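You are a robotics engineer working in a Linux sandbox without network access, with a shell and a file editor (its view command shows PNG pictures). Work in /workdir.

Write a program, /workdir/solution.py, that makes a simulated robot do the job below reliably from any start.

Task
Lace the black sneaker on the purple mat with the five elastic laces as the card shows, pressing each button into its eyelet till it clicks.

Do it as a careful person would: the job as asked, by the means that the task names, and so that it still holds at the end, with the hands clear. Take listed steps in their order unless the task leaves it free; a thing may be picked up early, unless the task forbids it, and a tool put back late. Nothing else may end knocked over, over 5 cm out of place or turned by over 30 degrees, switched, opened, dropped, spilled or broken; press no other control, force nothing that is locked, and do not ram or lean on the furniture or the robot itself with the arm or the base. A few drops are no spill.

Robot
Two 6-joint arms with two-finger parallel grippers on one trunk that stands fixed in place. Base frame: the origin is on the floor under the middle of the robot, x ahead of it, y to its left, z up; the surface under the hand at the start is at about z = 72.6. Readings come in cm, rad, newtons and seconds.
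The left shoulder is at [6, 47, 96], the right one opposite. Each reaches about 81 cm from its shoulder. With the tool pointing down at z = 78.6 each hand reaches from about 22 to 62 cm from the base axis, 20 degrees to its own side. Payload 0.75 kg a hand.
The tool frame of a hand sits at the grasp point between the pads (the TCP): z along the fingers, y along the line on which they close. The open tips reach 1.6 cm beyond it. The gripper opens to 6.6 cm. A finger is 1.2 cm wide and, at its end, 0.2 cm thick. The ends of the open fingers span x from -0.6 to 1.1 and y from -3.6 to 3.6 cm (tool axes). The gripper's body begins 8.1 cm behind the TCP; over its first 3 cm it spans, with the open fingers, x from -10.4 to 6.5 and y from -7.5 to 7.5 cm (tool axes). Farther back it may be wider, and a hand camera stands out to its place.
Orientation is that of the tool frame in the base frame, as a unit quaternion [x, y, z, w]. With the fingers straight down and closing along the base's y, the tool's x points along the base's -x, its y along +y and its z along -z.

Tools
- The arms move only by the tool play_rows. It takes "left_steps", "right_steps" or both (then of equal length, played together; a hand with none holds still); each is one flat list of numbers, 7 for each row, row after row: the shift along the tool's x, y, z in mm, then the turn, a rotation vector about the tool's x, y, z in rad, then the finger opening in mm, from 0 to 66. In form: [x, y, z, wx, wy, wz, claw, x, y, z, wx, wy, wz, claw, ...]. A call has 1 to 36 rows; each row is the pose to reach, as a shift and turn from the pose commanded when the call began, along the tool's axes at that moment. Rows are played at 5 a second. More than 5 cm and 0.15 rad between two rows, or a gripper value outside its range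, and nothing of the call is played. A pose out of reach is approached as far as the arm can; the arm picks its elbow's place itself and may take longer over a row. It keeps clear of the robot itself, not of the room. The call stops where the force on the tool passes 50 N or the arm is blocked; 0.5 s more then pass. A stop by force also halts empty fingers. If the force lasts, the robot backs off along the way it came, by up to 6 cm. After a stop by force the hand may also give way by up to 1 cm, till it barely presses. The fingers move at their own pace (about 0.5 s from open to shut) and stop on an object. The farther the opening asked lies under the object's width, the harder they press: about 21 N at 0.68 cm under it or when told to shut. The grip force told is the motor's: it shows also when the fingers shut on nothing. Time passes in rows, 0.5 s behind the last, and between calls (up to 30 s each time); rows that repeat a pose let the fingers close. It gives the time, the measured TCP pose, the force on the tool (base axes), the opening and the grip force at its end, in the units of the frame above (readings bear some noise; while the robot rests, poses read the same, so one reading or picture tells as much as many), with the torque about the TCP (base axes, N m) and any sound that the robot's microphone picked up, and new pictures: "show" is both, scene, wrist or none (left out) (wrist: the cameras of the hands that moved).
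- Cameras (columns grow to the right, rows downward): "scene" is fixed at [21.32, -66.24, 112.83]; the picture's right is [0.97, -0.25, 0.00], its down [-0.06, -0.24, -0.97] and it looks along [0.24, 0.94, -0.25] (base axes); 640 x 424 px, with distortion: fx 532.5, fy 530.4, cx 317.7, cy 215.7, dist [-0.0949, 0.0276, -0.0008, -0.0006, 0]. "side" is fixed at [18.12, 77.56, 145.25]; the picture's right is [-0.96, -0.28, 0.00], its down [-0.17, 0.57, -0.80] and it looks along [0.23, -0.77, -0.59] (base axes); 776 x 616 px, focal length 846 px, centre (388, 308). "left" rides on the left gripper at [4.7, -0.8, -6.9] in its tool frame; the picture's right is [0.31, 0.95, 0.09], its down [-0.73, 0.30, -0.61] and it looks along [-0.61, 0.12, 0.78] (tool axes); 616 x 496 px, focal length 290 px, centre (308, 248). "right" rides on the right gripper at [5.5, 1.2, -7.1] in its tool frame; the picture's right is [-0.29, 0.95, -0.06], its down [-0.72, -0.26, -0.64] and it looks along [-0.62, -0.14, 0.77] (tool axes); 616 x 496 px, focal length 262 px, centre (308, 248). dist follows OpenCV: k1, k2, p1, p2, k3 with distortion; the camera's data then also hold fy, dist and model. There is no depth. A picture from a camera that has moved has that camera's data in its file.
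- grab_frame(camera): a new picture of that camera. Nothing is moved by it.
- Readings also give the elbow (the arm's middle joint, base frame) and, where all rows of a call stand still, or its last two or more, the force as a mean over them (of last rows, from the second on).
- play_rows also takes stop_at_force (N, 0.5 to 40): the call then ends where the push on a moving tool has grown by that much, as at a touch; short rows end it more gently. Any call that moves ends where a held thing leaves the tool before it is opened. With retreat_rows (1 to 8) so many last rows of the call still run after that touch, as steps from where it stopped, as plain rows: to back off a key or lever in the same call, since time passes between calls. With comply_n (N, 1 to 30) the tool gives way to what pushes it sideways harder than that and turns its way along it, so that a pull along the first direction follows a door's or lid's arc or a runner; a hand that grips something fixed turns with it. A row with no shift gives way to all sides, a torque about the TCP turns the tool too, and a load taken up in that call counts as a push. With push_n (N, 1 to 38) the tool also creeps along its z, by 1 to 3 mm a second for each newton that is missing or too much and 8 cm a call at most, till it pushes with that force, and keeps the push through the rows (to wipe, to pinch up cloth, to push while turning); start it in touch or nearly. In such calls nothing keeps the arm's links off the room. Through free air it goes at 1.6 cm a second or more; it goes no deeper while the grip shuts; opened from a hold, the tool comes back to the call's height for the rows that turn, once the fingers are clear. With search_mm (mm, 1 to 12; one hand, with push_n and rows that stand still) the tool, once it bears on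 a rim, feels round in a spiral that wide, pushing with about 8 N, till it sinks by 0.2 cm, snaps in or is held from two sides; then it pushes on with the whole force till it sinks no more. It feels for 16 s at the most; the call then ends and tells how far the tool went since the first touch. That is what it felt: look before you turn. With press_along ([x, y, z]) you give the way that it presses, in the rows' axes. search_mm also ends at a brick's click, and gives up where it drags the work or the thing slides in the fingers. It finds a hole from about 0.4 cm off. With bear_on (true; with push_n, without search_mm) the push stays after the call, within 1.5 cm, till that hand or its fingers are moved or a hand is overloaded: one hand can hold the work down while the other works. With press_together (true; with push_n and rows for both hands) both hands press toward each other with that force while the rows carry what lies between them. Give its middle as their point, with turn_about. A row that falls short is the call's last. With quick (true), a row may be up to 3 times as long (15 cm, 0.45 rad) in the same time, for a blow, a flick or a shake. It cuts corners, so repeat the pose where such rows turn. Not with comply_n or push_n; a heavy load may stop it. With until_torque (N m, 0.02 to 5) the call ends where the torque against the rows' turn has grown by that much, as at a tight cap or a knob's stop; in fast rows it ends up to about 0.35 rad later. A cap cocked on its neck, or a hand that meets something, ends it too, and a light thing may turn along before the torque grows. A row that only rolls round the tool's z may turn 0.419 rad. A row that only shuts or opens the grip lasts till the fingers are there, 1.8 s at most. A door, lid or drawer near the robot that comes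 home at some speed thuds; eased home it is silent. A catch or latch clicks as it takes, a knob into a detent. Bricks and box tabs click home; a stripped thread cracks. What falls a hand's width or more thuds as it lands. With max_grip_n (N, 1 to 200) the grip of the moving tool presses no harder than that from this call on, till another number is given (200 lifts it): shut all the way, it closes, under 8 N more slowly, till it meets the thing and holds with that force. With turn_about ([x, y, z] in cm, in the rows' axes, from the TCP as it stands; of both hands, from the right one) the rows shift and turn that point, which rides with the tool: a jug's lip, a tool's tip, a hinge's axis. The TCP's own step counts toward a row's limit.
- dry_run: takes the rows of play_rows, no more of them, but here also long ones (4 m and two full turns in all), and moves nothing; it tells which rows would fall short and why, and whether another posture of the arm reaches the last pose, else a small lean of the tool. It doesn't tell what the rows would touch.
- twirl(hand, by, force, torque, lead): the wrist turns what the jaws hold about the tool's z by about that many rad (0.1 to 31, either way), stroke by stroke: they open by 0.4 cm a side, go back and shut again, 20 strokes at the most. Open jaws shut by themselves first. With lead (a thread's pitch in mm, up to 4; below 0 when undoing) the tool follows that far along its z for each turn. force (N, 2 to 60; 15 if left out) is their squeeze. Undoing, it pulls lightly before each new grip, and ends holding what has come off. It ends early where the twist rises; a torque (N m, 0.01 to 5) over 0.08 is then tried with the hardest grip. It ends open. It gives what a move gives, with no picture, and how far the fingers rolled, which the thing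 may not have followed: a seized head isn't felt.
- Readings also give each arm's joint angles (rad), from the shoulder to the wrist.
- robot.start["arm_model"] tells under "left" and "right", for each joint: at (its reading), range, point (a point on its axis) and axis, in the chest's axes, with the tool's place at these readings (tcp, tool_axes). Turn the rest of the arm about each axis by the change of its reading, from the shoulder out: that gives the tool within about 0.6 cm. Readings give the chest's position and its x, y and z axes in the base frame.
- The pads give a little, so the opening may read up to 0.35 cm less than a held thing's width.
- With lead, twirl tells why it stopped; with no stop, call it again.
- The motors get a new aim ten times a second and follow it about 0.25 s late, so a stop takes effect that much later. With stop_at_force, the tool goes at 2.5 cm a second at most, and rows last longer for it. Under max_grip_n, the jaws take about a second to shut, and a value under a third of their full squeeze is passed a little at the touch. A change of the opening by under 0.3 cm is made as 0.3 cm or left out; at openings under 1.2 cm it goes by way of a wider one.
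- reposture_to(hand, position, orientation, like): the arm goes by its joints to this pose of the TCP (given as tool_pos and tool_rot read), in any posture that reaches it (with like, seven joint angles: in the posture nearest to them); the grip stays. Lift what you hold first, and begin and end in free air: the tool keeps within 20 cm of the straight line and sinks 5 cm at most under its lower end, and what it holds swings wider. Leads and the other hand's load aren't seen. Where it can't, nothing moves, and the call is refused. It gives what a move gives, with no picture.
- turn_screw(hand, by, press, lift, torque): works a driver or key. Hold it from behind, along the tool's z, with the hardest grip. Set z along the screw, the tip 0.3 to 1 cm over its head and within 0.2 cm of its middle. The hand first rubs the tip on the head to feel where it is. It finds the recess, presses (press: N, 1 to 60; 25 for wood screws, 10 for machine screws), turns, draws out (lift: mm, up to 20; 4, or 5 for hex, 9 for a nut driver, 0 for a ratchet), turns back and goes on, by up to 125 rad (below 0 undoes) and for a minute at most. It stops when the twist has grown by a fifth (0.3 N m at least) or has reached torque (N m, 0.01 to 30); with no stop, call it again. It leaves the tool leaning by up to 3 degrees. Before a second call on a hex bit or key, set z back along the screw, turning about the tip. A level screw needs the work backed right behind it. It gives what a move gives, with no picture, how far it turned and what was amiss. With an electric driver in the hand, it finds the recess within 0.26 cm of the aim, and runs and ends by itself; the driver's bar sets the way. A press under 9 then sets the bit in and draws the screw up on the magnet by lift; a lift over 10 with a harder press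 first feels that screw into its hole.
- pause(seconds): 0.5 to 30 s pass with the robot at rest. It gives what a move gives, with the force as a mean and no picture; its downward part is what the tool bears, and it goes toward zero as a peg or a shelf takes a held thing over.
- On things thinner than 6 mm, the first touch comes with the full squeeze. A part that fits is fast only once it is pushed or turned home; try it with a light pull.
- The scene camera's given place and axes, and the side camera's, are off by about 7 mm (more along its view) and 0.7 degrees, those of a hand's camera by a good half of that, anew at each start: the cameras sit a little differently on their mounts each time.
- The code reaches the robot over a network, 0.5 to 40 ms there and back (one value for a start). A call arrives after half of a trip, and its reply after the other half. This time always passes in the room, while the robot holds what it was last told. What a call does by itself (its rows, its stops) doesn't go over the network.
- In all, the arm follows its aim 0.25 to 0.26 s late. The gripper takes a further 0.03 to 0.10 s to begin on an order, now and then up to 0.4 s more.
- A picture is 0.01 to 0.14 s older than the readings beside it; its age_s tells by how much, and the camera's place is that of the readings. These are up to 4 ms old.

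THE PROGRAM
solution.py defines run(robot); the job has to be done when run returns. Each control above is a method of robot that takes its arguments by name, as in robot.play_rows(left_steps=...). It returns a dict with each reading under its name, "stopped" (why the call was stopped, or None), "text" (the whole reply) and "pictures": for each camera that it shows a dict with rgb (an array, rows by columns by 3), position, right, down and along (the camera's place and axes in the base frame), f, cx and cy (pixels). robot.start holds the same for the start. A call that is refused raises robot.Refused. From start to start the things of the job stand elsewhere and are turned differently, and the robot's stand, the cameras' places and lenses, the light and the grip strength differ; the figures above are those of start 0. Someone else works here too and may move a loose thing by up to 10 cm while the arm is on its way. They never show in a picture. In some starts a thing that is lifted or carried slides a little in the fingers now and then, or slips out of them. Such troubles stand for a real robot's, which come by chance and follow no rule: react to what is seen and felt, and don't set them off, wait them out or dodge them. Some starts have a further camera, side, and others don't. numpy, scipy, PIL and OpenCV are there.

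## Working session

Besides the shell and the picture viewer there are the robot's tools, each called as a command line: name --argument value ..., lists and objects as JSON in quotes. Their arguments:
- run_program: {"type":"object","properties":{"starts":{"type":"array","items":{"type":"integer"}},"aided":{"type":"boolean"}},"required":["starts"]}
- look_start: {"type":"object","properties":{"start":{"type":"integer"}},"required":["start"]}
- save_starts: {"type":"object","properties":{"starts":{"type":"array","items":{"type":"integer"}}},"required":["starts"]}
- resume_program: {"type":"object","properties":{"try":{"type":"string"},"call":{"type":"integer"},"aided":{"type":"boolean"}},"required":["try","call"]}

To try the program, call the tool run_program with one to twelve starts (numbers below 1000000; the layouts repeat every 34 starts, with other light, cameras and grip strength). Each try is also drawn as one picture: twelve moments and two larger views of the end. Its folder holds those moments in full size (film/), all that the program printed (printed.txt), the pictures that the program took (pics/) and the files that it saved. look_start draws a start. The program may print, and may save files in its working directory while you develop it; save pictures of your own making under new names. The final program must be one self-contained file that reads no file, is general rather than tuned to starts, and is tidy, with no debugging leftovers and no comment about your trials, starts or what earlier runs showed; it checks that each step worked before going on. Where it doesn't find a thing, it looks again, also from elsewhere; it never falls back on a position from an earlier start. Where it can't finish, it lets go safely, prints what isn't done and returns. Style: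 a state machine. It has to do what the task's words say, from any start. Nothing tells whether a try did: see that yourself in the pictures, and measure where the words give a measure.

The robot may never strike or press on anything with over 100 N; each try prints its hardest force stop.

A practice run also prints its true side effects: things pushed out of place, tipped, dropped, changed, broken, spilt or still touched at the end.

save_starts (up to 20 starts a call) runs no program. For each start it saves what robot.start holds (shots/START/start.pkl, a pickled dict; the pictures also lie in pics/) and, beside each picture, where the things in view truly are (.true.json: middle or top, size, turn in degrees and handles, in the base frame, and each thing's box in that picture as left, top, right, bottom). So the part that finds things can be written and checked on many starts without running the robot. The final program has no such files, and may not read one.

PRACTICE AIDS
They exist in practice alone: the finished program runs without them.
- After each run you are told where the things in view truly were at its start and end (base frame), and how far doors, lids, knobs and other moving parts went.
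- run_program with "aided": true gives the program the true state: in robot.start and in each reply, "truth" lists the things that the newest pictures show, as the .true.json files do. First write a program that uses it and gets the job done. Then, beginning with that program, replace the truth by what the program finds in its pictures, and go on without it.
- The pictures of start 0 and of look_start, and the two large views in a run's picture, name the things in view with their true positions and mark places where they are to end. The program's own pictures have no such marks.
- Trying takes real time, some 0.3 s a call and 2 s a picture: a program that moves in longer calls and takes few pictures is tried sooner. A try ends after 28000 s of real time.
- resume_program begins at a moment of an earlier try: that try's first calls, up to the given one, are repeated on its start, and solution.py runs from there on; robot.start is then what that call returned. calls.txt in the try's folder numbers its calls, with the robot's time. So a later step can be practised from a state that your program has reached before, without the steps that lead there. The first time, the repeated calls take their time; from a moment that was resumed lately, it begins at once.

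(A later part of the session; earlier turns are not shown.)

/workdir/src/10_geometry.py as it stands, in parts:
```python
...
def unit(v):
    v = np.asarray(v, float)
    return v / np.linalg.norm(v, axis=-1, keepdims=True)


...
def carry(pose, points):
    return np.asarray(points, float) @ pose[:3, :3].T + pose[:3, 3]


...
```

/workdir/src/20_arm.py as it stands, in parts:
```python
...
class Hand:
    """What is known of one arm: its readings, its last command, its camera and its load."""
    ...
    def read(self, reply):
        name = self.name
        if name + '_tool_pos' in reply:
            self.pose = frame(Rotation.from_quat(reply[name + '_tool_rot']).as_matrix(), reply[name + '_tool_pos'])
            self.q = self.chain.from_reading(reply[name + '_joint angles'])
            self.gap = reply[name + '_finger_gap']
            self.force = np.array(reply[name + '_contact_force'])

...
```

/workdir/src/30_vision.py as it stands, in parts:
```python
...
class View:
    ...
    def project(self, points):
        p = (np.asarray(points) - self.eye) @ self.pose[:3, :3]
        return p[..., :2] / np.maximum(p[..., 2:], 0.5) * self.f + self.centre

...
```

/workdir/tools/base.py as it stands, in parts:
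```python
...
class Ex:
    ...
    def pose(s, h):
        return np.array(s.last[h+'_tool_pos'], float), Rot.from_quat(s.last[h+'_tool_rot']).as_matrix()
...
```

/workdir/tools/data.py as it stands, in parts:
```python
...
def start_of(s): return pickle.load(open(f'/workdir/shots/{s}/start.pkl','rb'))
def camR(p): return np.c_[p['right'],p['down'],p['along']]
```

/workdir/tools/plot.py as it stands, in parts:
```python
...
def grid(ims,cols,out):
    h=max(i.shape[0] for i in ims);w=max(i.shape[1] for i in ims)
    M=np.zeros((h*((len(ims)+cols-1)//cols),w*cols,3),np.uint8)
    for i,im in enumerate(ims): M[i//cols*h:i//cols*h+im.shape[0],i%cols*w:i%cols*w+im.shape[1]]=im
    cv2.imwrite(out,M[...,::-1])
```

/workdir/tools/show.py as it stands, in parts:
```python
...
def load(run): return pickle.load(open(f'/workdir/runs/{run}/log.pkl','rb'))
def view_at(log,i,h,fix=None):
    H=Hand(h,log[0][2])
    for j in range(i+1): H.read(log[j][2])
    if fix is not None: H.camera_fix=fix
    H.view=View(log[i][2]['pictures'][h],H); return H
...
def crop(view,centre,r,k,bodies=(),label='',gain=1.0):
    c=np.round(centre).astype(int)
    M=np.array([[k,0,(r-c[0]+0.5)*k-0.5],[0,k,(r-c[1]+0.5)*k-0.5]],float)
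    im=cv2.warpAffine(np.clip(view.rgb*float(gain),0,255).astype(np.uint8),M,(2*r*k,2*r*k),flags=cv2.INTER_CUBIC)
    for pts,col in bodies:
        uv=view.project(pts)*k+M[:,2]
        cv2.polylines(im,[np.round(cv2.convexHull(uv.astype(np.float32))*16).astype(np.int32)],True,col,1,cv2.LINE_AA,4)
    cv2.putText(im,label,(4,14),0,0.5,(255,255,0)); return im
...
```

```bash
cd /workdir && cat src/50_exp.py tools/e6.py tools/dbg.py tools/mk.sh tools/show.py tools/data.py; cat tools/reach.py | head -80
```

```text
# ---- experimental skills
def grip_frame(lean):
    """Where a button is to sit in the tool frame when its stud leans by this angle toward the camera."""
    axes = about_y(lean)
    return frame(axes, np.array([TIP_X, 0, TIP_Z]) - (HEAD_HALF - 0.17 - 0.5 * np.sin(lean)) * axes[:, 2])


def nearest(hand, pose, q=None):
    q = hand.q if q is None else q
    return min(hand.chain.postures(pose), key=lambda p: abs(p - q).sum())


def facing(button, side):
    return frame(axes_along(button[:3, 2], side), button[:3, 3])


def lifted(button, height):
    return button @ frame(None, [0, 0, -height])


def fit_held(hand, colour, guess, sigma):
    view = hand.view.in_hand()
    view.gap = max(view.gap, 1.1)
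    parts = [(view, colour, HEAD)]
    pose = climb(outline_score(parts, guess, 0.12), guess, sigma)
    return fit_outlines(parts, pose, sigma, (3, 2, 2, 1.5), guess)


class Job:
    def __init__(self, robot):
        self.rig = Rig(robot)
        self.left, self.right = self.rig.hands
        self.taken = []
        self.laced = {}

    def survey(self):
        rig, L, R = self.rig, self.left, self.right
        views = {h: [h.view] for h in rig.hands}
        goals = {L: nearest(L, frame(axes_along(heading(-np.pi / 2, 0.2), [0, 1, 0]), [40, 20, 100])),
                 R: nearest(R, frame(axes_along(heading(np.pi / 2, 0.1), [0, -1, 0]), [41, -16, 99]))}
        rig.move({h: swing_path(h.chain, h.q, g, 12) for h, g in goals.items()}, look=True)
        for h in rig.hands:
            h.finger_views = views[h]
            self.calibrate(h)
        pose, score, self.colours = search_block(L.view, np.array([43, 10, 74.6]), 22, [list(SPAN)] * 5, np.arange(-1.5, 1.55, 0.1))
        fit = fit_block([L.view], pose, self.colours, [], [1, 1, 1.5, 0.06, 0.06, 0.1], 0.6)
        self.block = fit.pose
        note('block', score, self.colours, fit.pose[:3, 3], fit.support)
        fit = find_shoe(R.view, frame(None, [43, -6, 78]), {}, 14, 0.7)
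        L.shoe = R.shoe = frame(about_z(np.arctan2(fit.pose[1, 0], fit.pose[0, 0])), fit.pose[:3, 3])
        note('shoe', fit.pose[:3, 3], fit.seen)

    def calibrate(self, h):
        h.finger_views.append(h.view)
        h.camera_fix, support = find_camera_fix(h.finger_views)
        h.view.place(h.view.tool, h.camera_fix)
        note('camera', h.name, carry(inverse(h.camera_fix), [TIP_X, 0, TIP_Z]) - [TIP_X, 0, TIP_Z], support)

    def servo(self, hand, goal, point, look=True, free=True):
        here = hand.pose
        shift = carry(goal, point) - carry(here, point)
        return self.rig.nudge(hand, shift, point, offset(here, goal)[3:], look=look, free=free)

    def pick(self, slot, lean):
        rig, L = self.rig, self.left
        colour, grip = self.colours[slot], grip_frame(lean)
        side = L.chain.shoulder - self.block[:3, 3]
        def tool(height):
            return lifted(facing(self.block @ stand(slot, colour, 1), side), height) @ inverse(grip)
        L.opening = 6.6
        rig.swing(L, nearest(L, tool(8)), look=True)
        self.calibrate(L)
        azimuth = np.arctan2(self.block[1, 0], self.block[0, 0])
        slots = [[None if k in self.taken else c] for k, c in enumerate(self.colours)]
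        pose, score, _ = search_block(L.view, self.block[:3, 3], 5, slots, azimuth + np.arange(-0.2, 0.21, 0.1))
        fit = fit_block([L.view], pose, self.colours, self.taken, [1, 1, 1.5, 0.06, 0.06, 0.1], 0.6)
        note('hover', score, fit.pose[:3, 3] - self.block[:3, 3], np.degrees(spin_of(fit.pose[:3, :3])), fit.support)
        self.block = fit.pose
        L.opening = 2.6
        for height in (3, 1.5, 0.5, 0.0, 0.0, 0.0):
            if height > 2:
                rig.go(L, tool(height), look=True)
            else:
                self.servo(L, tool(height), grip[:3, 3])
            fit = fit_block([L.view], self.block, self.colours, self.taken, [0.3, 0.3, 0.3, 0.015, 0.015, 0.02], 0.25)
            moved = fit.pose @ stand(slot, colour, 1)[:, 3] - self.block @ stand(slot, colour, 1)[:, 3]
            self.block = fit.pose
            miss = (inverse(tool(height) @ grip) @ L.pose @ grip)
            note('pick', height, 'moved', moved[:3], 'miss', miss[:3, 3], np.degrees(spin_of(miss[:3, :3])), fit.support)
            if not height and np.linalg.norm(miss[:3, 3]) < 0.08:
                break
        before = L.pose
        rig.grip(L, 0.0, look=True, rows=3)
        fit = fit_block([L.view], self.block, self.colours, self.taken, [0.3, 0.3, 0.3, 0.015, 0.015, 0.02], 0.25)
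        note('shut', offset(before, L.pose), 'block', offset(self.block @ stand(slot, colour, 1), fit.pose @ stand(slot, colour, 1)), fit.support)
        self.block = fit.pose
        seen = inverse(L.pose) @ facing(self.block @ stand(slot, colour, 1), side)
        note('seen', seen[:3, 3], np.degrees(spin_of(seen[:3, :3])))
        fit = fit_held(L, colour, seen, [0.2, 0.05, 0.2, 0.03, 0.15, 0.01])
        e = inverse(seen) @ fit.pose
        note('held', L.gap, e[:3, 3], np.degrees(spin_of(e[:3, :3])), fit.support, fit.counts)
        L.held = seen
        here = L.pose
        across = self.block[:3, :3] @ [0, -SPAN[colour], 0]
        up = self.block[:3, 2]
        path = [shifted(here, a * across + b * up) for a, b in ((0, 1.3), (0.3, 2.8), (0.9, 4.2), (1, 5), (1, 8))]
        rig.go(L, *path, pace=1.0, look=True, rest=3)
        self.taken.append(slot)
        fit = fit_held(L, colour, seen, [0.2, 0.05, 0.2, 0.03, 0.15, 0.01])
        e = inverse(seen) @ fit.pose
        note('lifted', L.gap, e[:3, 3], np.degrees(spin_of(e[:3, :3])), fit.support, fit.counts)


def sounds(rep):
    return [x for x in rep['text'].split('\n') if not x.startswith(('left', 'right', 'time', 'chest', 'truth'))]
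def experiment(robot):
    job = Job(robot); rig, L, R = job.rig, job.left, job.right
    job.survey()
    rig.swing(R, nearest(R, frame(axes_along(-UP, [-1, -1, 0]), [35, -32, 100])))
    job.pick(1, 0.35)
    k = 0
    def tool(height, shift=(0, 0, 0)):
        return lifted(L.shoe @ seat(k) @ frame(about_z(0.35)), height) @ frame(None, shift) @ inverse(L.held)
    def state(tag, rep=None):
        old = L.shoe
        fit = fit_shoe([L.view], L.shoe, {}, [0.3, 0.3, 0.3, 0.02, 0.02, 0.02], 0.25)
        L.shoe = fit.pose
        miss = inverse(tool(0) @ L.held) @ L.pose @ L.held
        f = fit_held(L, 'blue', L.held, [0.2, 0.05, 0.2, 0.03, 0.15, 0.01]); e = inverse(L.held) @ f.pose
        note(tag, 'tip', carry(miss, [0, 0, 1.3]) - [0, 0, 1.3], np.degrees(spin_of(miss[:3, :3])), 'shoe', offset(old @ seat(k), L.shoe @ seat(k))[:3], 'F', L.force @ (L.pose @ L.held)[:3, :3], 'held', e[:3, 3], np.degrees(spin_of(e[:3, :3]))[1].round(), rep and sounds(rep))
    rig.go(L, shifted(L.pose, [0, 0, 9]))
    rig.swing(L, nearest(L, tool(9)), look=True, rest=3)
    fit = find_shoe(L.view, L.shoe, {}, 5, 0.2)
    note('shoe', fit.pose[:3, 3] - L.shoe[:3, 3], np.degrees(spin_of(fit.pose[:3, :3])), fit.support)
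    L.shoe = fit.pose
    tip = carry(L.held, [0, 0, 1.3])
    for height in (4, 1.8, 1.3, 1.0, 0.85, 0.65, 0.45, 0.25, 0.05):
        if height > 1.5: rep = rig.go(L, tool(height), look=True)
        else: rep = job.servo(L, tool(height), tip, free=height > 0.7)
        state(f'h{height}', rep)
    start = L.command; axis = (L.pose @ L.held)[:3, 2]
    for d in (0.3, 0.6, 0.9, 1.2, 1.6, 2.0, 2.5):
        rep = rig.play({L: [shifted(start, d * axis)]}, show='wrist')
        state(f'p{d}', rep)
        if 'lick' in rep['text']: break
    for d in (0.2, 0.4, 0.6, 1, 1.5, 2):
        rep = job.servo(L, tool(d), tip, free=False); state(f'pull{d}', rep)
    note([(t['name'], t['centre'], t['tilt']) for t in robot.truth if 'blue lace b' in t['name']])


# ---- debugging aids (not part of the final program)
import pickle as _pickle, traceback as _traceback
class Spy:
    def __init__(self, robot):
        self._r = robot; self.start = robot.start; self.Refused = robot.Refused; self.log = [('start', {}, robot.start)]
        self.f = open('debug.txt', 'w'); self.truth = robot.start.get('truth'); self.time = robot.start.get('time_s')
    def __getattr__(self, name):
        def call(**kw):
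            rep = getattr(self._r, name)(**kw)
            self.log.append((name, kw, rep))
            if isinstance(rep, dict) and rep.get('truth'): self.truth = rep['truth']
            if isinstance(rep, dict) and 'time_s' in rep: self.time = rep['time_s']
            return rep
        return call
    def note(self, *a):
        with np.printoptions(precision=2, suppress=True, linewidth=200):
            print(f'[{len(self.log)-1} t={self.time}]', *[round(x, 3) if isinstance(x, float) else x for x in a], file=self.f, flush=True)
    def save(self):
        _pickle.dump(self.log, open('log.pkl', 'wb'))
def run(robot):
    global note
    spy = Spy(robot); note = spy.note
    try:
        experiment(spy)
    except Exception:
        note(_traceback.format_exc()); print(_traceback.format_exc()[-600:])
    finally:
        spy.save()
#!/bin/bash
# build an experiment: sources + debugging aids + the experiment file
cd /workdir; cat src/[1-5]*.py tools/dbg.py $1 > solution.py; python3 -c "import ast;ast.parse(open('solution.py').read())"
exec(open('/workdir/tools/lib.py').read())
from plot import grid
def load(run): return pickle.load(open(f'/workdir/runs/{run}/log.pkl','rb'))
def view_at(log,i,h,fix=None):
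    H=Hand(h,log[0][2])
    for j in range(i+1): H.read(log[j][2])
    if fix is not None: H.camera_fix=fix
    H.view=View(log[i][2]['pictures'][h],H); return H
def camfix(log,h,idx=(0,1,2)): return find_camera_fix([view_at(log,i,h).view for i in idx])[0]
def crop(view,centre,r,k,bodies=(),label='',gain=1.0):
    c=np.round(centre).astype(int)
    M=np.array([[k,0,(r-c[0]+0.5)*k-0.5],[0,k,(r-c[1]+0.5)*k-0.5]],float)
    im=cv2.warpAffine(np.clip(view.rgb*float(gain),0,255).astype(np.uint8),M,(2*r*k,2*r*k),flags=cv2.INTER_CUBIC)
    for pts,col in bodies:
        uv=view.project(pts)*k+M[:,2]
        cv2.polylines(im,[np.round(cv2.convexHull(uv.astype(np.float32))*16).astype(np.int32)],True,col,1,cv2.LINE_AA,4)
    cv2.putText(im,label,(4,14),0,0.5,(255,255,0)); return im
def trace(log,h):
    """per call: (i, q, q_cmd, tau, pose, cmd)"""
    H=Hand(h,log[0][2]); cmd=H.pose; out=[]
    for i,(name,kw,rep) in enumerate(log):
        if not i: continue
        if h+'_steps' in kw and name=='play_rows':
            r=np.array(kw[h+'_steps'][-7:]); cmd=cmd@frame(spin(r[3:6]),r[:3]/10)
        if name=='reposture_to' and kw['hand']==h: cmd=frame(Rotation.from_quat(kw['orientation']).as_matrix(),kw['position'])
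        if h+'_tool_pos' not in rep: continue
        H.read(rep); P=H.chain.postures(cmd)
        qc=min(P,key=lambda q:abs(q-H.q).sum()) if P else H.q*np.nan; J=H.chain.jacobian(H.q)
        out.append((i,H.q,qc,J[:3].T@H.force/100+J[3:].T@np.array(rep[h+'_wrist_torque']),H.pose,cmd))
    return out
import pickle, json, glob, numpy as np
from scipy.spatial.transform import Rotation as Rot
def truth_of(s):
    th={}
    for f in glob.glob(f'/workdir/shots/{s}/pics/*.true.json'):
        for t in json.load(open(f))['things']: th[(t['name'],tuple(t['centre']))]=t
    return list(th.values())
def shoe_of(s):
    t=[t for t in truth_of(s) if 'sneaker' in t['name']]
    if not t: return None
    t=t[0]; return Rot.from_euler('z',t['yaw']+180,degrees=True).as_matrix(), np.array(t['centre'])
def start_of(s): return pickle.load(open(f'/workdir/shots/{s}/start.pkl','rb'))
def camR(p): return np.c_[p['right'],p['down'],p['along']]
exec(open('tools/lib.py').read())
sh={'left':np.array([6,47,96.]),'right':np.array([6,-47,96.])}
def wrist_d(h,c,s,u,b):
    z=s*np.cos(b)-u*np.sin(b); return np.linalg.norm(c-(HAND+1.1)*z-sh[h])
res={}
for st in range(34):
    o=shoe_of(st)
    if o is None: continue
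    S,c=o
    for i in range(10):
        h='left' if i<5 else 'right'; n=S@EYELET_AXES[i]; p=c+S@EYELETS[i]+0.6*n
        A=axes_along(n,S@[-1,0,0]); toe=A[:,0]; out=A[:,1]*np.sign(A[:,1]@S@[0,1 if i<5 else -1,0])
        for b in (0,10,20,30):
            for ph in (0,20,45):
                u=toe*np.cos(np.radians(ph))+out*np.sin(np.radians(ph))
                res.setdefault((i,b,ph),[]).append(wrist_d(h,p,-n,u,np.radians(b)))
for i in range(10):
    print(i,' | '.join(' '.join(f'{max(res[i,b,ph]):.1f}' for ph in (0,20,45)) for b in (0,10,20,30)))
print(np.sort(res[0,10,20]).round(1))
# block
R={}
for st in range(34):
    B=[t for t in truth_of(st) if 'button' in t['name']]
    for b in (0,10,20,30):
        d=[]
        for t in B:
            p=np.array(t['centre'])+[0,0,0.4]; u=unit((sh['left']-p)*[1,1,0]); d.append(wrist_d('left',p,-UP,u,np.radians(b)))
        R.setdefault(b,[]).append(max(d) if d else 0)
for b in R: print(b,np.sort(R[b]).round(0))
```

```bash
cd /workdir && ls runs runs/011_start9 runs/011_start9/film; cat runs/011_start9/debug.txt | cut -c1-250; cat tools/lib.py tools/mont.py tools/plot.py; cat shots/9/pics/*scene*.true.json | head -c 2500
```

```text
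runs:
003_start0
004_start0
005_start0
006_start11
006_start18
006_start4
006_start7
007_start1
007_start19
007_start2
007_start28
007_start29
007_start9
008_start9
009_start9
010_start9
011_start9

runs/011_start9:
calls.txt
debug.txt
film
film.png
log.pkl
pics
printed.txt
solution.py

runs/011_start9/film:
00_0s.png
01_7s.png
02_7s.png
03_13s.png
04_22s.png
05_27s.png
06_27s.png
07_32s.png
08_38s.png
09_44s.png
10_44s.png
11_47s.png
[1 t=3.2] camera left [-0.55 -0.04  0.65] 0.712
[1 t=3.2] camera right [ 0.25  0.07 -0.75] 1.0
[1 t=3.2] block 0.764 ['orange', 'blue', 'white', 'orange', 'blue'] [40.69 12.78 74.5 ] [0.92 0.92 0.62 0.75 0.69 0.83 0.85 0.92 0.62 0.58]
[1 t=3.2] shoe [41.62 -3.52 77.87] [0, 1, 2, 3, 5, 6, 7, 8, 9]
[3 t=10.5] camera left [-0.55 -0.03  0.65] 0.953
[3 t=10.5] hover 0.661 [ 0.93  1.55 -0.54] [-0.57  2.06 14.77] [0.87 0.84 0.77 0.91 0.61 0.57 0.86 0.89 0.85 0.76]
[4 t=12.2] pick 3 moved [0.46 0.21 0.08] miss [ 0.12 -0.3  -0.01] [ 0.17 -0.15 -0.24] [0.87 0.85 0.88 1.   0.44 0.6  0.92 1.   0.75 0.  ]
[5 t=13.4] pick 1.5 moved [0.09 0.01 0.01] miss [ 0.15 -0.12 -0.01] [-0.18  0.02 -0.09] [0.86 0.83 0.72 0.   0.   0.54 1.   1.   1.   0.  ]
[6 t=14.4] pick 0.5 moved [ 0.06  0.04 -0.02] miss [-0.   -0.09 -0.12] [-0.24 -0.24 -0.01] [0.89 0.87 0.72 0.   0.   0.5  0.   1.   1.   0.  ]
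[7 t=15.5] pick 0.0 moved [0.   0.01 0.01] miss [-0.1  -0.08 -0.04] [-0.27 -0.42  0.02] [0.88 0.76 0.72 0.   0.   0.54 0.   1.   0.   0.  ]
[8 t=16.3] pick 0.0 moved [ 0.02 -0.02  0.  ] miss [-0.02  0.02  0.02] [-0.32 -0.28  0.01] [0.88 0.83 0.75 0.   0.   0.55 0.   1.   0.   0.  ]
[9 t=17.7] shut [-0.06  0.09 -0.01  0.    0.01  0.01] block [ 0.07 -0.09  0.01  0.   -0.    0.01] [0.88 0.87 0.65 0.   0.   0.5  0.   0.   1.   0.  ]
[9 t=17.7] seen [ 0.12 -0.06  1.27] [ 0.12 19.91  0.57]
[9 t=17.7] held 0.99 [-0.09  0.06  0.08] [ 0.19  0.48 -0.  ] [0.91] [22]
[10 t=21.7] lifted 0.99 [-0.08  0.09  0.05] [ 0.91 -5.93 -0.02] [1.] [24]
[12 t=27.0] shoe [ 1.35  1.34 -1.64] [-0.47  1.58  3.75] [1.   1.   1.   0.92 0.83 1.   1.   0.83 0.75 0.67]
[13 t=28.9] h4 tip [ 0.48  0.22 -3.66] [-0.17 -0.23  0.49] shoe [0.44 0.01 0.32] F [-0.27 -1.9  -3.88] held [ 0.04  0.06 -0.05] -5.0 []
[14 t=29.9] h1.8 tip [ 0.12  0.14 -1.78] [-0.   -0.03  0.22] shoe [ 0.04 -0.02  0.05] F [ 7.22  8.83 -5.18] held [ 0.08  0.05 -0.08] -7.0 []
[15 t=30.7] h1.3 tip [-0.07  0.03 -1.26] [0.37 0.02 0.31] shoe [-0.07  0.02  0.06] F [ 8.41  9.44 -6.08] held [-0.05  0.08  0.01] -6.0 []
[16 t=31.5] h1.0 tip [-0.08  0.06 -1.12] [-0.05 -0.15 -0.22] shoe [ 0.07 -0.02 -0.05] F [ 7.81 11.5  -3.7 ] held [-0.    0.04 -0.03] -5.0 []
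[17 t=32.3] h0.85 tip [-0.07 -0.16 -1.13] [ 0.47 -0.07 -0.04] shoe [ 0.12 -0.05 -0.07] F [-0.21 -1.43 -3.82] held [ 0.03  0.04 -0.03] -4.0 []
[18 t=33.1] h0.65 tip [-0.14 -0.2  -0.66] [ 0.06 -0.42  0.14] shoe [-0.1   0.1   0.04] F [ 2.16  0.96 -5.53] held [0.01 0.09 0.03] -4.0 []
[19 t=34.0] h0.45 tip [-0.   -0.09 -0.55] [-0.09 -0.27  0.28] shoe [ 0.03 -0.02  0.02] F [-0.67 -0.23 -3.63] held [-0.04  0.08  0.01] -5.0 []
[20 t=34.8] h0.25 tip [-0.1  -0.07 -0.49] [ 0.13 -0.25  0.05] shoe [-0.03  0.03  0.02] F [ 6.01  7.04 -7.93] held [-0.01  0.08  0.02] -6.0 []
[21 t=35.6] h0.05 tip [-0.07 -0.05 -0.5 ] [ 0.48 -0.05  0.35] shoe [ 0.09 -0.07 -0.05] F [ 4.13  5.66 -9.92] held [-0.03  0.08  0.02] -1.0 []
[22 t=36.4] p0.3 tip [-0.06 -0.05 -0.4 ] [ 0.06 -0.08  0.31] shoe [ 0.02 -0.   -0.02] F [  6.88   9.69 -13.2 ] held [-0.05  0.07 -0.01] -7.0 []
[23 t=37.1] p0.6 tip [-0.12 -0.04 -0.2 ] [-0.22  0.68  1.09] shoe [-0.05 -0.   -0.03] F [  8.8   10.97 -14.69] held [ 0.04  0.04 -0.04] -3.0 []
[24 t=37.9] p0.9 tip [-0.07  0.03 -0.19] [-0.93  1.13  1.45] shoe [ 0.1  -0.08 -0.15] F [ 10.77  13.01 -18.06] held [-0.04  0.06  0.06] -0.0 ['heard: snap']
[25 t=38.7] p1.2 tip [-0.1  -0.   -0.17] [-1.29  0.8   1.11] shoe [ 0.02  0.01 -0.01] F [ 12.94  15.57 -23.26] held [-0.02  0.04  0.03] -2.0 []
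[26 t=39.5] p1.6 tip [-0.09 -0.03 -0.08] [-1.44  0.78  0.96] shoe [ 0.07 -0.05 -0.02] F [ 19.03  19.36 -28.05] held [-0.03  0.07 -0.06] -2.0 []
[27 t=40.3] p2.0 tip [-0.12 -0.06 -0.05] [-1.75  0.65  0.81] shoe [0.01 0.   0.01] F [ 18.61  19.6  -32.09] held [-0.02  0.07 -0.07] -3.0 []
[28 t=41.1] p2.5 tip [-0.15 -0.04 -0.07] [-1.43  0.22  1.26] shoe [ 0.15 -0.29 -0.01] F [ 19.79  19.27 -35.27] held [-0.02  0.06 -0.05] -2.0 []
[29 t=42.1] pull0.2 tip [-0.1  -0.05 -0.09] [-0.82  0.4  -0.38] shoe [-0.06 -0.03 -0.01] F [ -8.49 -12.72   9.92] held [ 0.    0.06 -0.09] -2.0 []
[30 t=42.9] pull0.4 tip [-0.04 -0.04 -0.08] [-0.8   0.61 -0.16] shoe [0.03 0.02 0.03] F [-10.64 -13.78  12.98] held [-0.03  0.06 -0.11] -2.0 []
[31 t=43.7] pull0.6 tip [ 0.06  0.01 -0.22] [-1.51  0.94 -0.42] shoe [ 0.04  0.16 -0.1 ] F [-8.34 -9.66 13.3 ] held [-0.04  0.07 -0.09] -0.0 []
[32 t=44.7] pull1 tip [ 0.28  0.1  -0.52] [-2.25  2.13 -0.95] shoe [ 0.15  0.11 -0.21] F [-10.73 -12.84  14.52] held [-0.01  0.05 -0.06] 4.0 []
[33 t=45.7] pull1.5 tip [ 0.3   0.13 -0.59] [-3.21  2.76 -1.24] shoe [-0.    0.18 -0.06] F [-10.69 -12.96  15.19] held [-0.01  0.03 -0.09] 2.0 []
[34 t=46.9] pull2 tip [ 0.79  0.21 -1.29] [-6.33  3.74 -1.79] shoe [ 0.49  0.23 -0.49] F [-10.78 -12.15  15.81] held [-0.04  0.07 -0.08] -2.0 []
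[34 t=46.9] [('blue lace button', [47.9, 17.4, 74.0], 0), ('blue lace button', [48.9, 12.0, 74.0], 0), ('blue lace button', [37.1, -0.8, 79.6], 12), ('blue lace button', [36.6, 2.4, 75.3], 44)]
import sys,time; sys.path.insert(0,'/workdir/tools')
from data import *
exec(''.join(open(f).read() for f in sorted(glob.glob('/workdir/src/[1-5]*.py'))))
np.set_printoptions(precision=3,suppress=True,linewidth=170)
import sys
from PIL import Image, ImageDraw
def mont(files,out,cols=3,scale=1.0,crop=None):
    ims=[]
    for f in files:
        im=Image.open(f).convert('RGB')
        if crop: im=im.crop(crop)
        im=im.resize((int(im.width*scale),int(im.height*scale)),Image.LANCZOS); ImageDraw.Draw(im).text((3,3),f.split('/')[-1],fill=(255,0,0)); ims.append(im)
    w=max(i.width for i in ims);h=max(i.height for i in ims)
    M=Image.new('RGB',(w*cols,h*((len(ims)+cols-1)//cols)))
    for i,im in enumerate(ims): M.paste(im,(i%cols*w,i//cols*h))
    M.save(out)
if __name__=='__main__':
    a=sys.argv[1:]; crop=None
    if a[3].count(',')==3: crop=tuple(map(int,a.pop(3).split(',')))
    mont(a[3:],a[0],int(a[1]),float(a[2]),crop)
import numpy as np, cv2
COL=[(200,0,0),(0,130,0),(0,0,220),(200,120,0),(150,0,150),(0,150,150),(0,0,0)]
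def panel(series,title='',w=600,h=300,line=True):
    im=np.full((h,w,3),255,np.uint8)
    X=np.concatenate([np.asarray(s[0],float) for s in series]);Y=np.concatenate([np.asarray(s[1],float) for s in series])
    x0,x1,y0,y1=np.nanmin(X),np.nanmax(X)+1e-9,np.nanmin(Y),np.nanmax(Y)+1e-9
    f=lambda x,y:(int(50+(x-x0)/(x1-x0)*(w-60)),int(h-20-(y-y0)/(y1-y0)*(h-40)))
    for t in np.linspace(0,1,5):
        y=y0+t*(y1-y0);x=x0+t*(x1-x0)
        cv2.line(im,f(x0,y),f(x1,y),(225,225,225));cv2.putText(im,f'{y:.3g}',(0,f(x0,y)[1]),0,0.4,(0,0,0));cv2.putText(im,f'{x:.3g}',(f(x,y0)[0]-15,h-4),0,0.4,(0,0,0))
    for k,(x,y) in enumerate(series):
        P=[f(a,b) for a,b in zip(x,y) if np.isfinite(a+b)]
        for i,p in enumerate(P):
            cv2.circle(im,p,2,COL[k%7],-1)
            if i and line: cv2.line(im,P[i-1],p,COL[k%7])
    cv2.putText(im,title,(60,14),0,0.5,(0,0,0)); return im
def grid(ims,cols,out):
    h=max(i.shape[0] for i in ims);w=max(i.shape[1] for i in ims)
    M=np.zeros((h*((len(ims)+cols-1)//cols),w*cols,3),np.uint8)
    for i,im in enumerate(ims): M[i//cols*h:i//cols*h+im.shape[0],i%cols*w:i%cols*w+im.shape[1]]=im
    cv2.imwrite(out,M[...,::-1])
{"time_s": 0.0, "things": [{"name": "white elastic lace", "centre": [41.6, 13.3, 74.2], "corners": [[41.2, 15.4, 74.2], [42.0, 11.2, 74.2], [42.0, 11.2, 74.2], [41.2, 15.4, 74.2]], "top_z": 74.2, "box": [275, 320, 292, 326]}, {"name": "white lace button", "centre": [41.2, 15.4, 74.0], "size": [1.1, 1.1, 1.9], "yaw": -80.0, "tilt": 0, "foot_top_z": [73.0, 74.9], "box": [271, 315, 278, 324]}, {"name": "white lace button", "centre": [42.0, 11.2, 74.0], "size": [1.1, 1.1, 1.9], "yaw": -80.0, "tilt": 0, "foot_top_z": [73.0, 74.9], "box": [292, 320, 299, 330]}, {"name": "orange elastic lace", "centre": [34.7, 12.0,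 74.2], "corners": [[34.2, 14.6, 74.2], [35.2, 9.5, 74.2], [35.2, 9.5, 74.2], [34.2, 14.6, 74.2]], "top_z": 74.2, "box": [246, 334, 268, 342]}, {"name": "orange lace button", "centre": [34.2, 14.6, 74.0], "size": [1.1, 1.1, 1.9], "yaw": -80.0, "tilt": 0, "foot_top_z": [73.0, 74.9], "box": [241, 329, 249, 339]}, {"name": "orange lace button", "centre": [35.2, 9.5, 74.0], "size": [1.1, 1.1, 1.9], "yaw": -80.0, "tilt": 0, "foot_top_z": [73.0, 74.9], "box": [267, 336, 275, 347]}, {"name": "orange elastic lace", "centre": [45.0, 14.0, 74.2], "corners": [[44.6, 16.5, 74.2], [45.5, 11.4, 74.2], [45.5, 11.4, 74.2], [44.6, 16.5, 74.2]], "top_z": 74.2, "box": [286, 313, 306, 320]}, {"name": "orange lace button", "centre": [44.6, 16.5, 74.0], "size": [1.1, 1.1, 1.9], "yaw": -80.0, "tilt": 0, "foot_top_z": [73.0, 74.9], "box": [281, 308, 287, 317]}, {"name": "orange lace button", "centre": [45.5, 11.4, 74.0], "size": [1.1, 1.1, 1.9], "yaw": -80.0, "tilt": 0, "foot_top_z": [73.0, 74.9], "box": [306, 314, 313, 323]}, {"name": "blue elastic lace", "centre": [48.5, 14.6, 74.2], "corners": [[48.0, 17.3, 74.2], [49.0, 11.9, 74.2], [49.0, 11.9, 74.2], [48.0, 17.3, 74.2]], "top_z": 74.2, "box": [296, 306, 318, 313]}, {"name": "blue lace button", "centre": [48.0, 17.3, 74.0], "size": [1.1, 1.1, 1.9], "yaw": -80.0, "tilt": 0, "foot_top_z": [73.0, 74.9], "box": [292, 302, 298, 310]}, {"name": "blue lace button", "centre": [49.0, 11.9, 74.0], "size": [1.1, 1.1, 1.9], "yaw": -80.0, "tilt": 0, "foot_top_z": [73.0, 74.9], "box": [318, 308, 324, 317]}, {"name": "blue elastic lace", "centre": [38.2, 12.7, 74.2], "corners": [[37.7, 15.3, 74.2], [38.6, 10.0, 74.2], [38.6, 10.0, 74.2], [37.7, 15.3, 74.2]], "top_z": 74.2, "box": [260, 327, 282, 334]}, {"name": "blue lace button", "centre": [37.7, 15.3,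 74.0], "size": [1.1, 1.1, 1.9], "yaw": -80.0, "tilt": 0, "foot_top_z": [73.0, 74.9]
```

View /workdir/start0/pics/000_side.png

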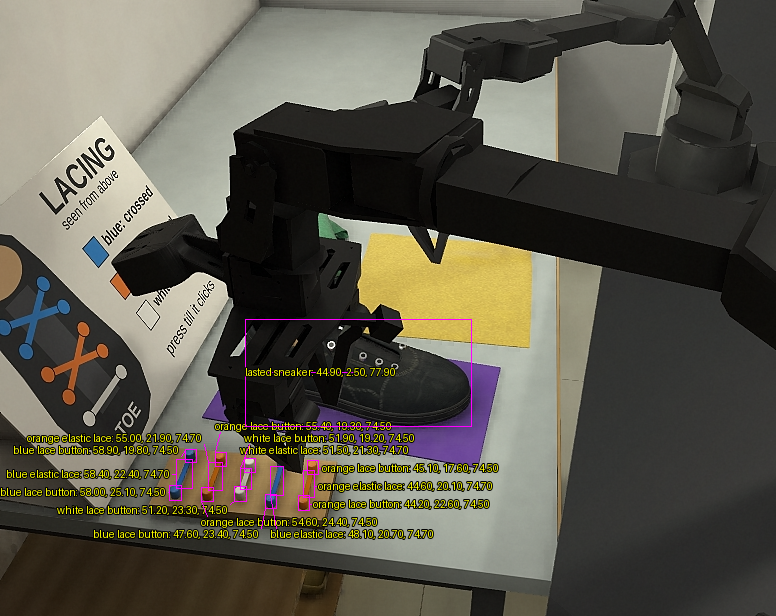

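View /workdir/start0/pics/000_scene.png

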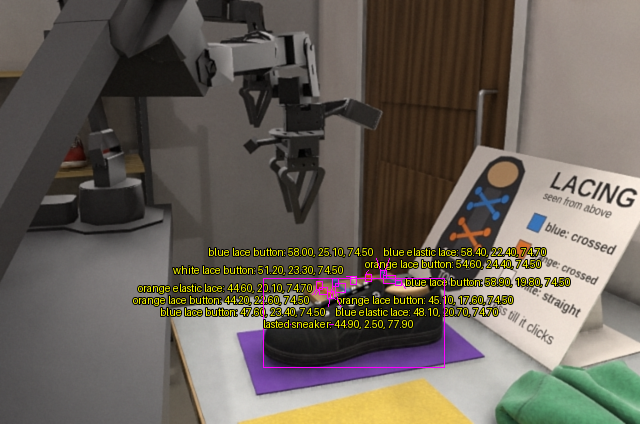

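View /workdir/runs/011_start9/film.png

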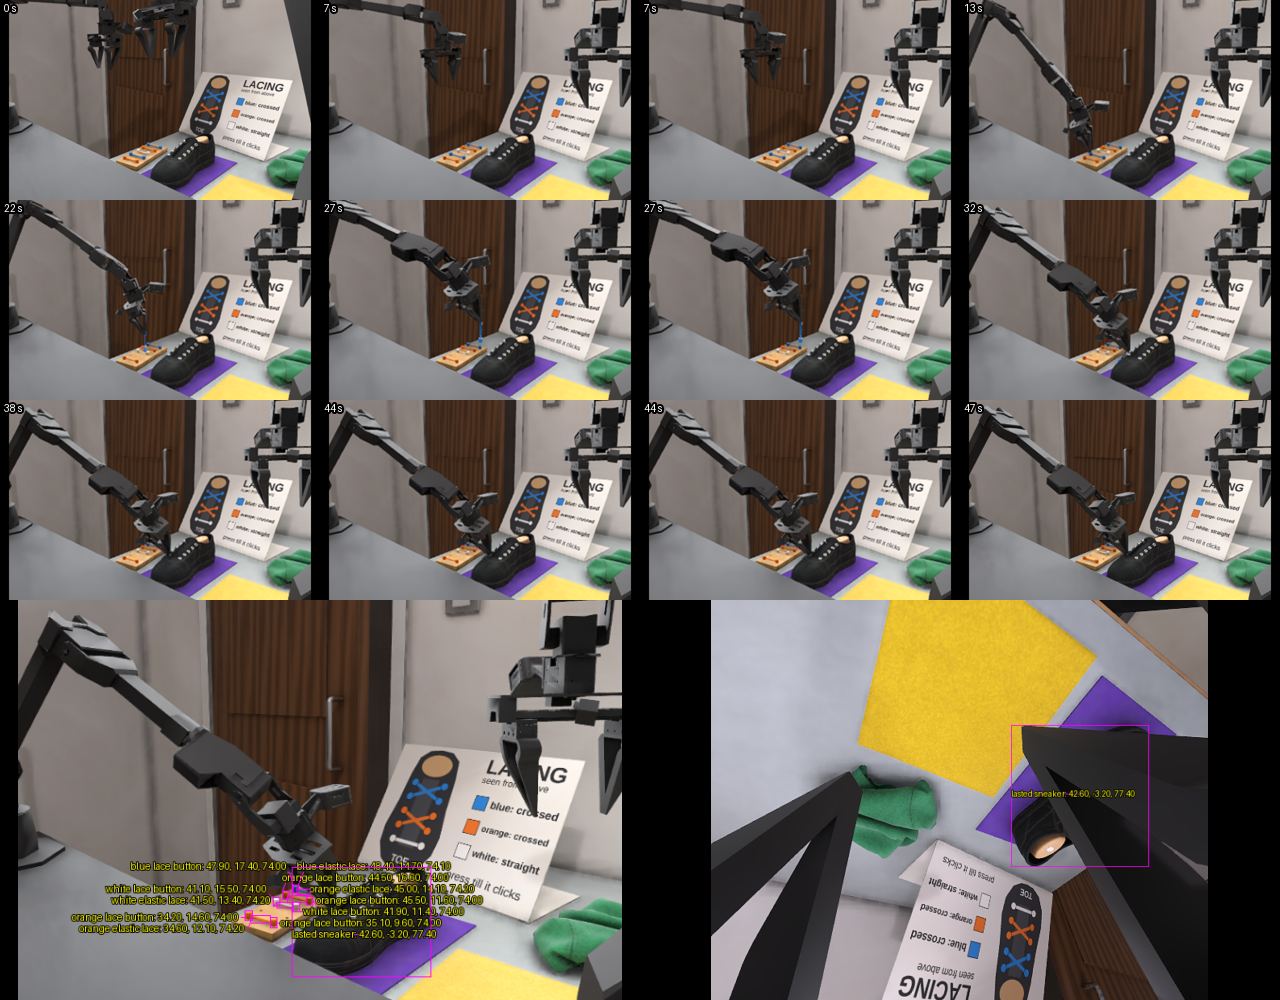

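```bash
cd /workdir && ls runs/011_start9/pics | head -80 | tr '\n' ' '; cat runs/011_start9/printed.txt | tail -20 | cut -c1-300
```

```text
000_left.json 000_left.png 000_right.json 000_right.png 000_scene.json 000_scene.png 000_side.json 000_side.png 001_left.json 001_left.png 001_right.json 001_right.png 004_left.json 004_left.png 005_left.json 005_left.png 006_left.json 006_left.png 008_left.json 008_left.png 009_left.json 009_left.png 010_left.json 010_left.png 011_left.json 011_left.png 012_left.json 012_left.png 015_left.json 015_left.png 017_left.json 017_left.png 018_left.json 018_left.png 019_left.json 019_left.png 020_left.json 020_left.png 021_left.json 021_left.png 023_left.json 023_left.png 024_left.json 024_left.png 025_left.json 025_left.png 026_left.json 026_left.png 027_left.json 027_left.png 028_left.json 028_left.png 029_left.json 029_left.png 031_left.json 031_left.png 032_left.json 032_left.png 033_left.json 033_left.png 034_left.json 034_left.png 035_left.json 035_left.png 036_left.json 036_left.png 037_left.json 037_left.png 039_left.json 039_left.png 040_left.json 040_left.png 041_left.json 041_left.png 
```

```bash
cd /workdir && cat > tools/t5.py <<'EOF'
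exec(open('/workdir/tools/show.py').read())
log=load('011_start9')
ims=[]
for i in (8,9,10,12,13,15):
    H=view_at(log,i,'left'); v=H.view
    ims.append(crop(v,v.project(carry(H.pose,[0.4,0,2.0])),110,2,label=str(i),gain=1.4))
grid(ims,3,'/workdir/view/a.png')
EOF
python3 tools/t5.py
```

```text
(no output)
```

View /workdir/view/a.png

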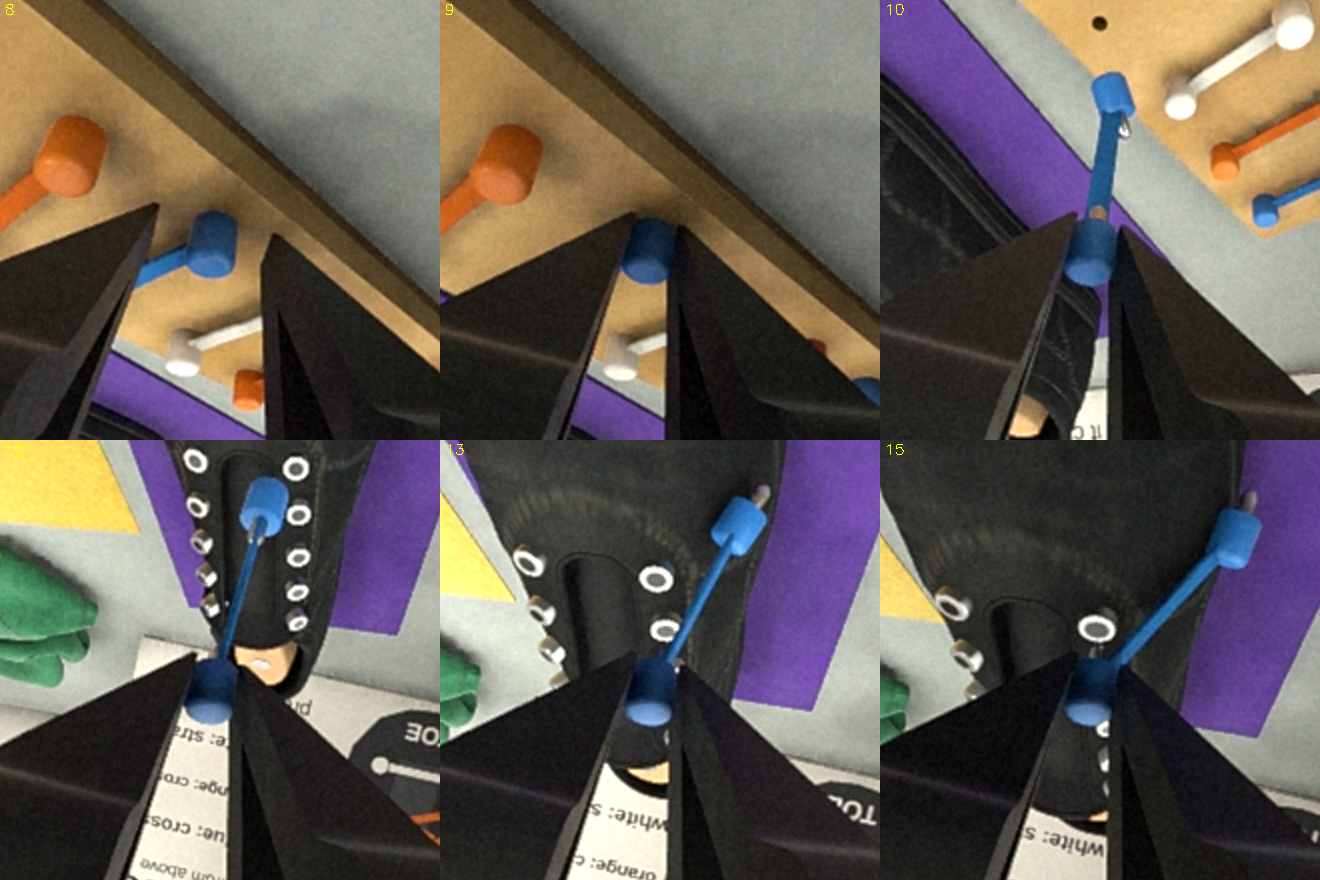

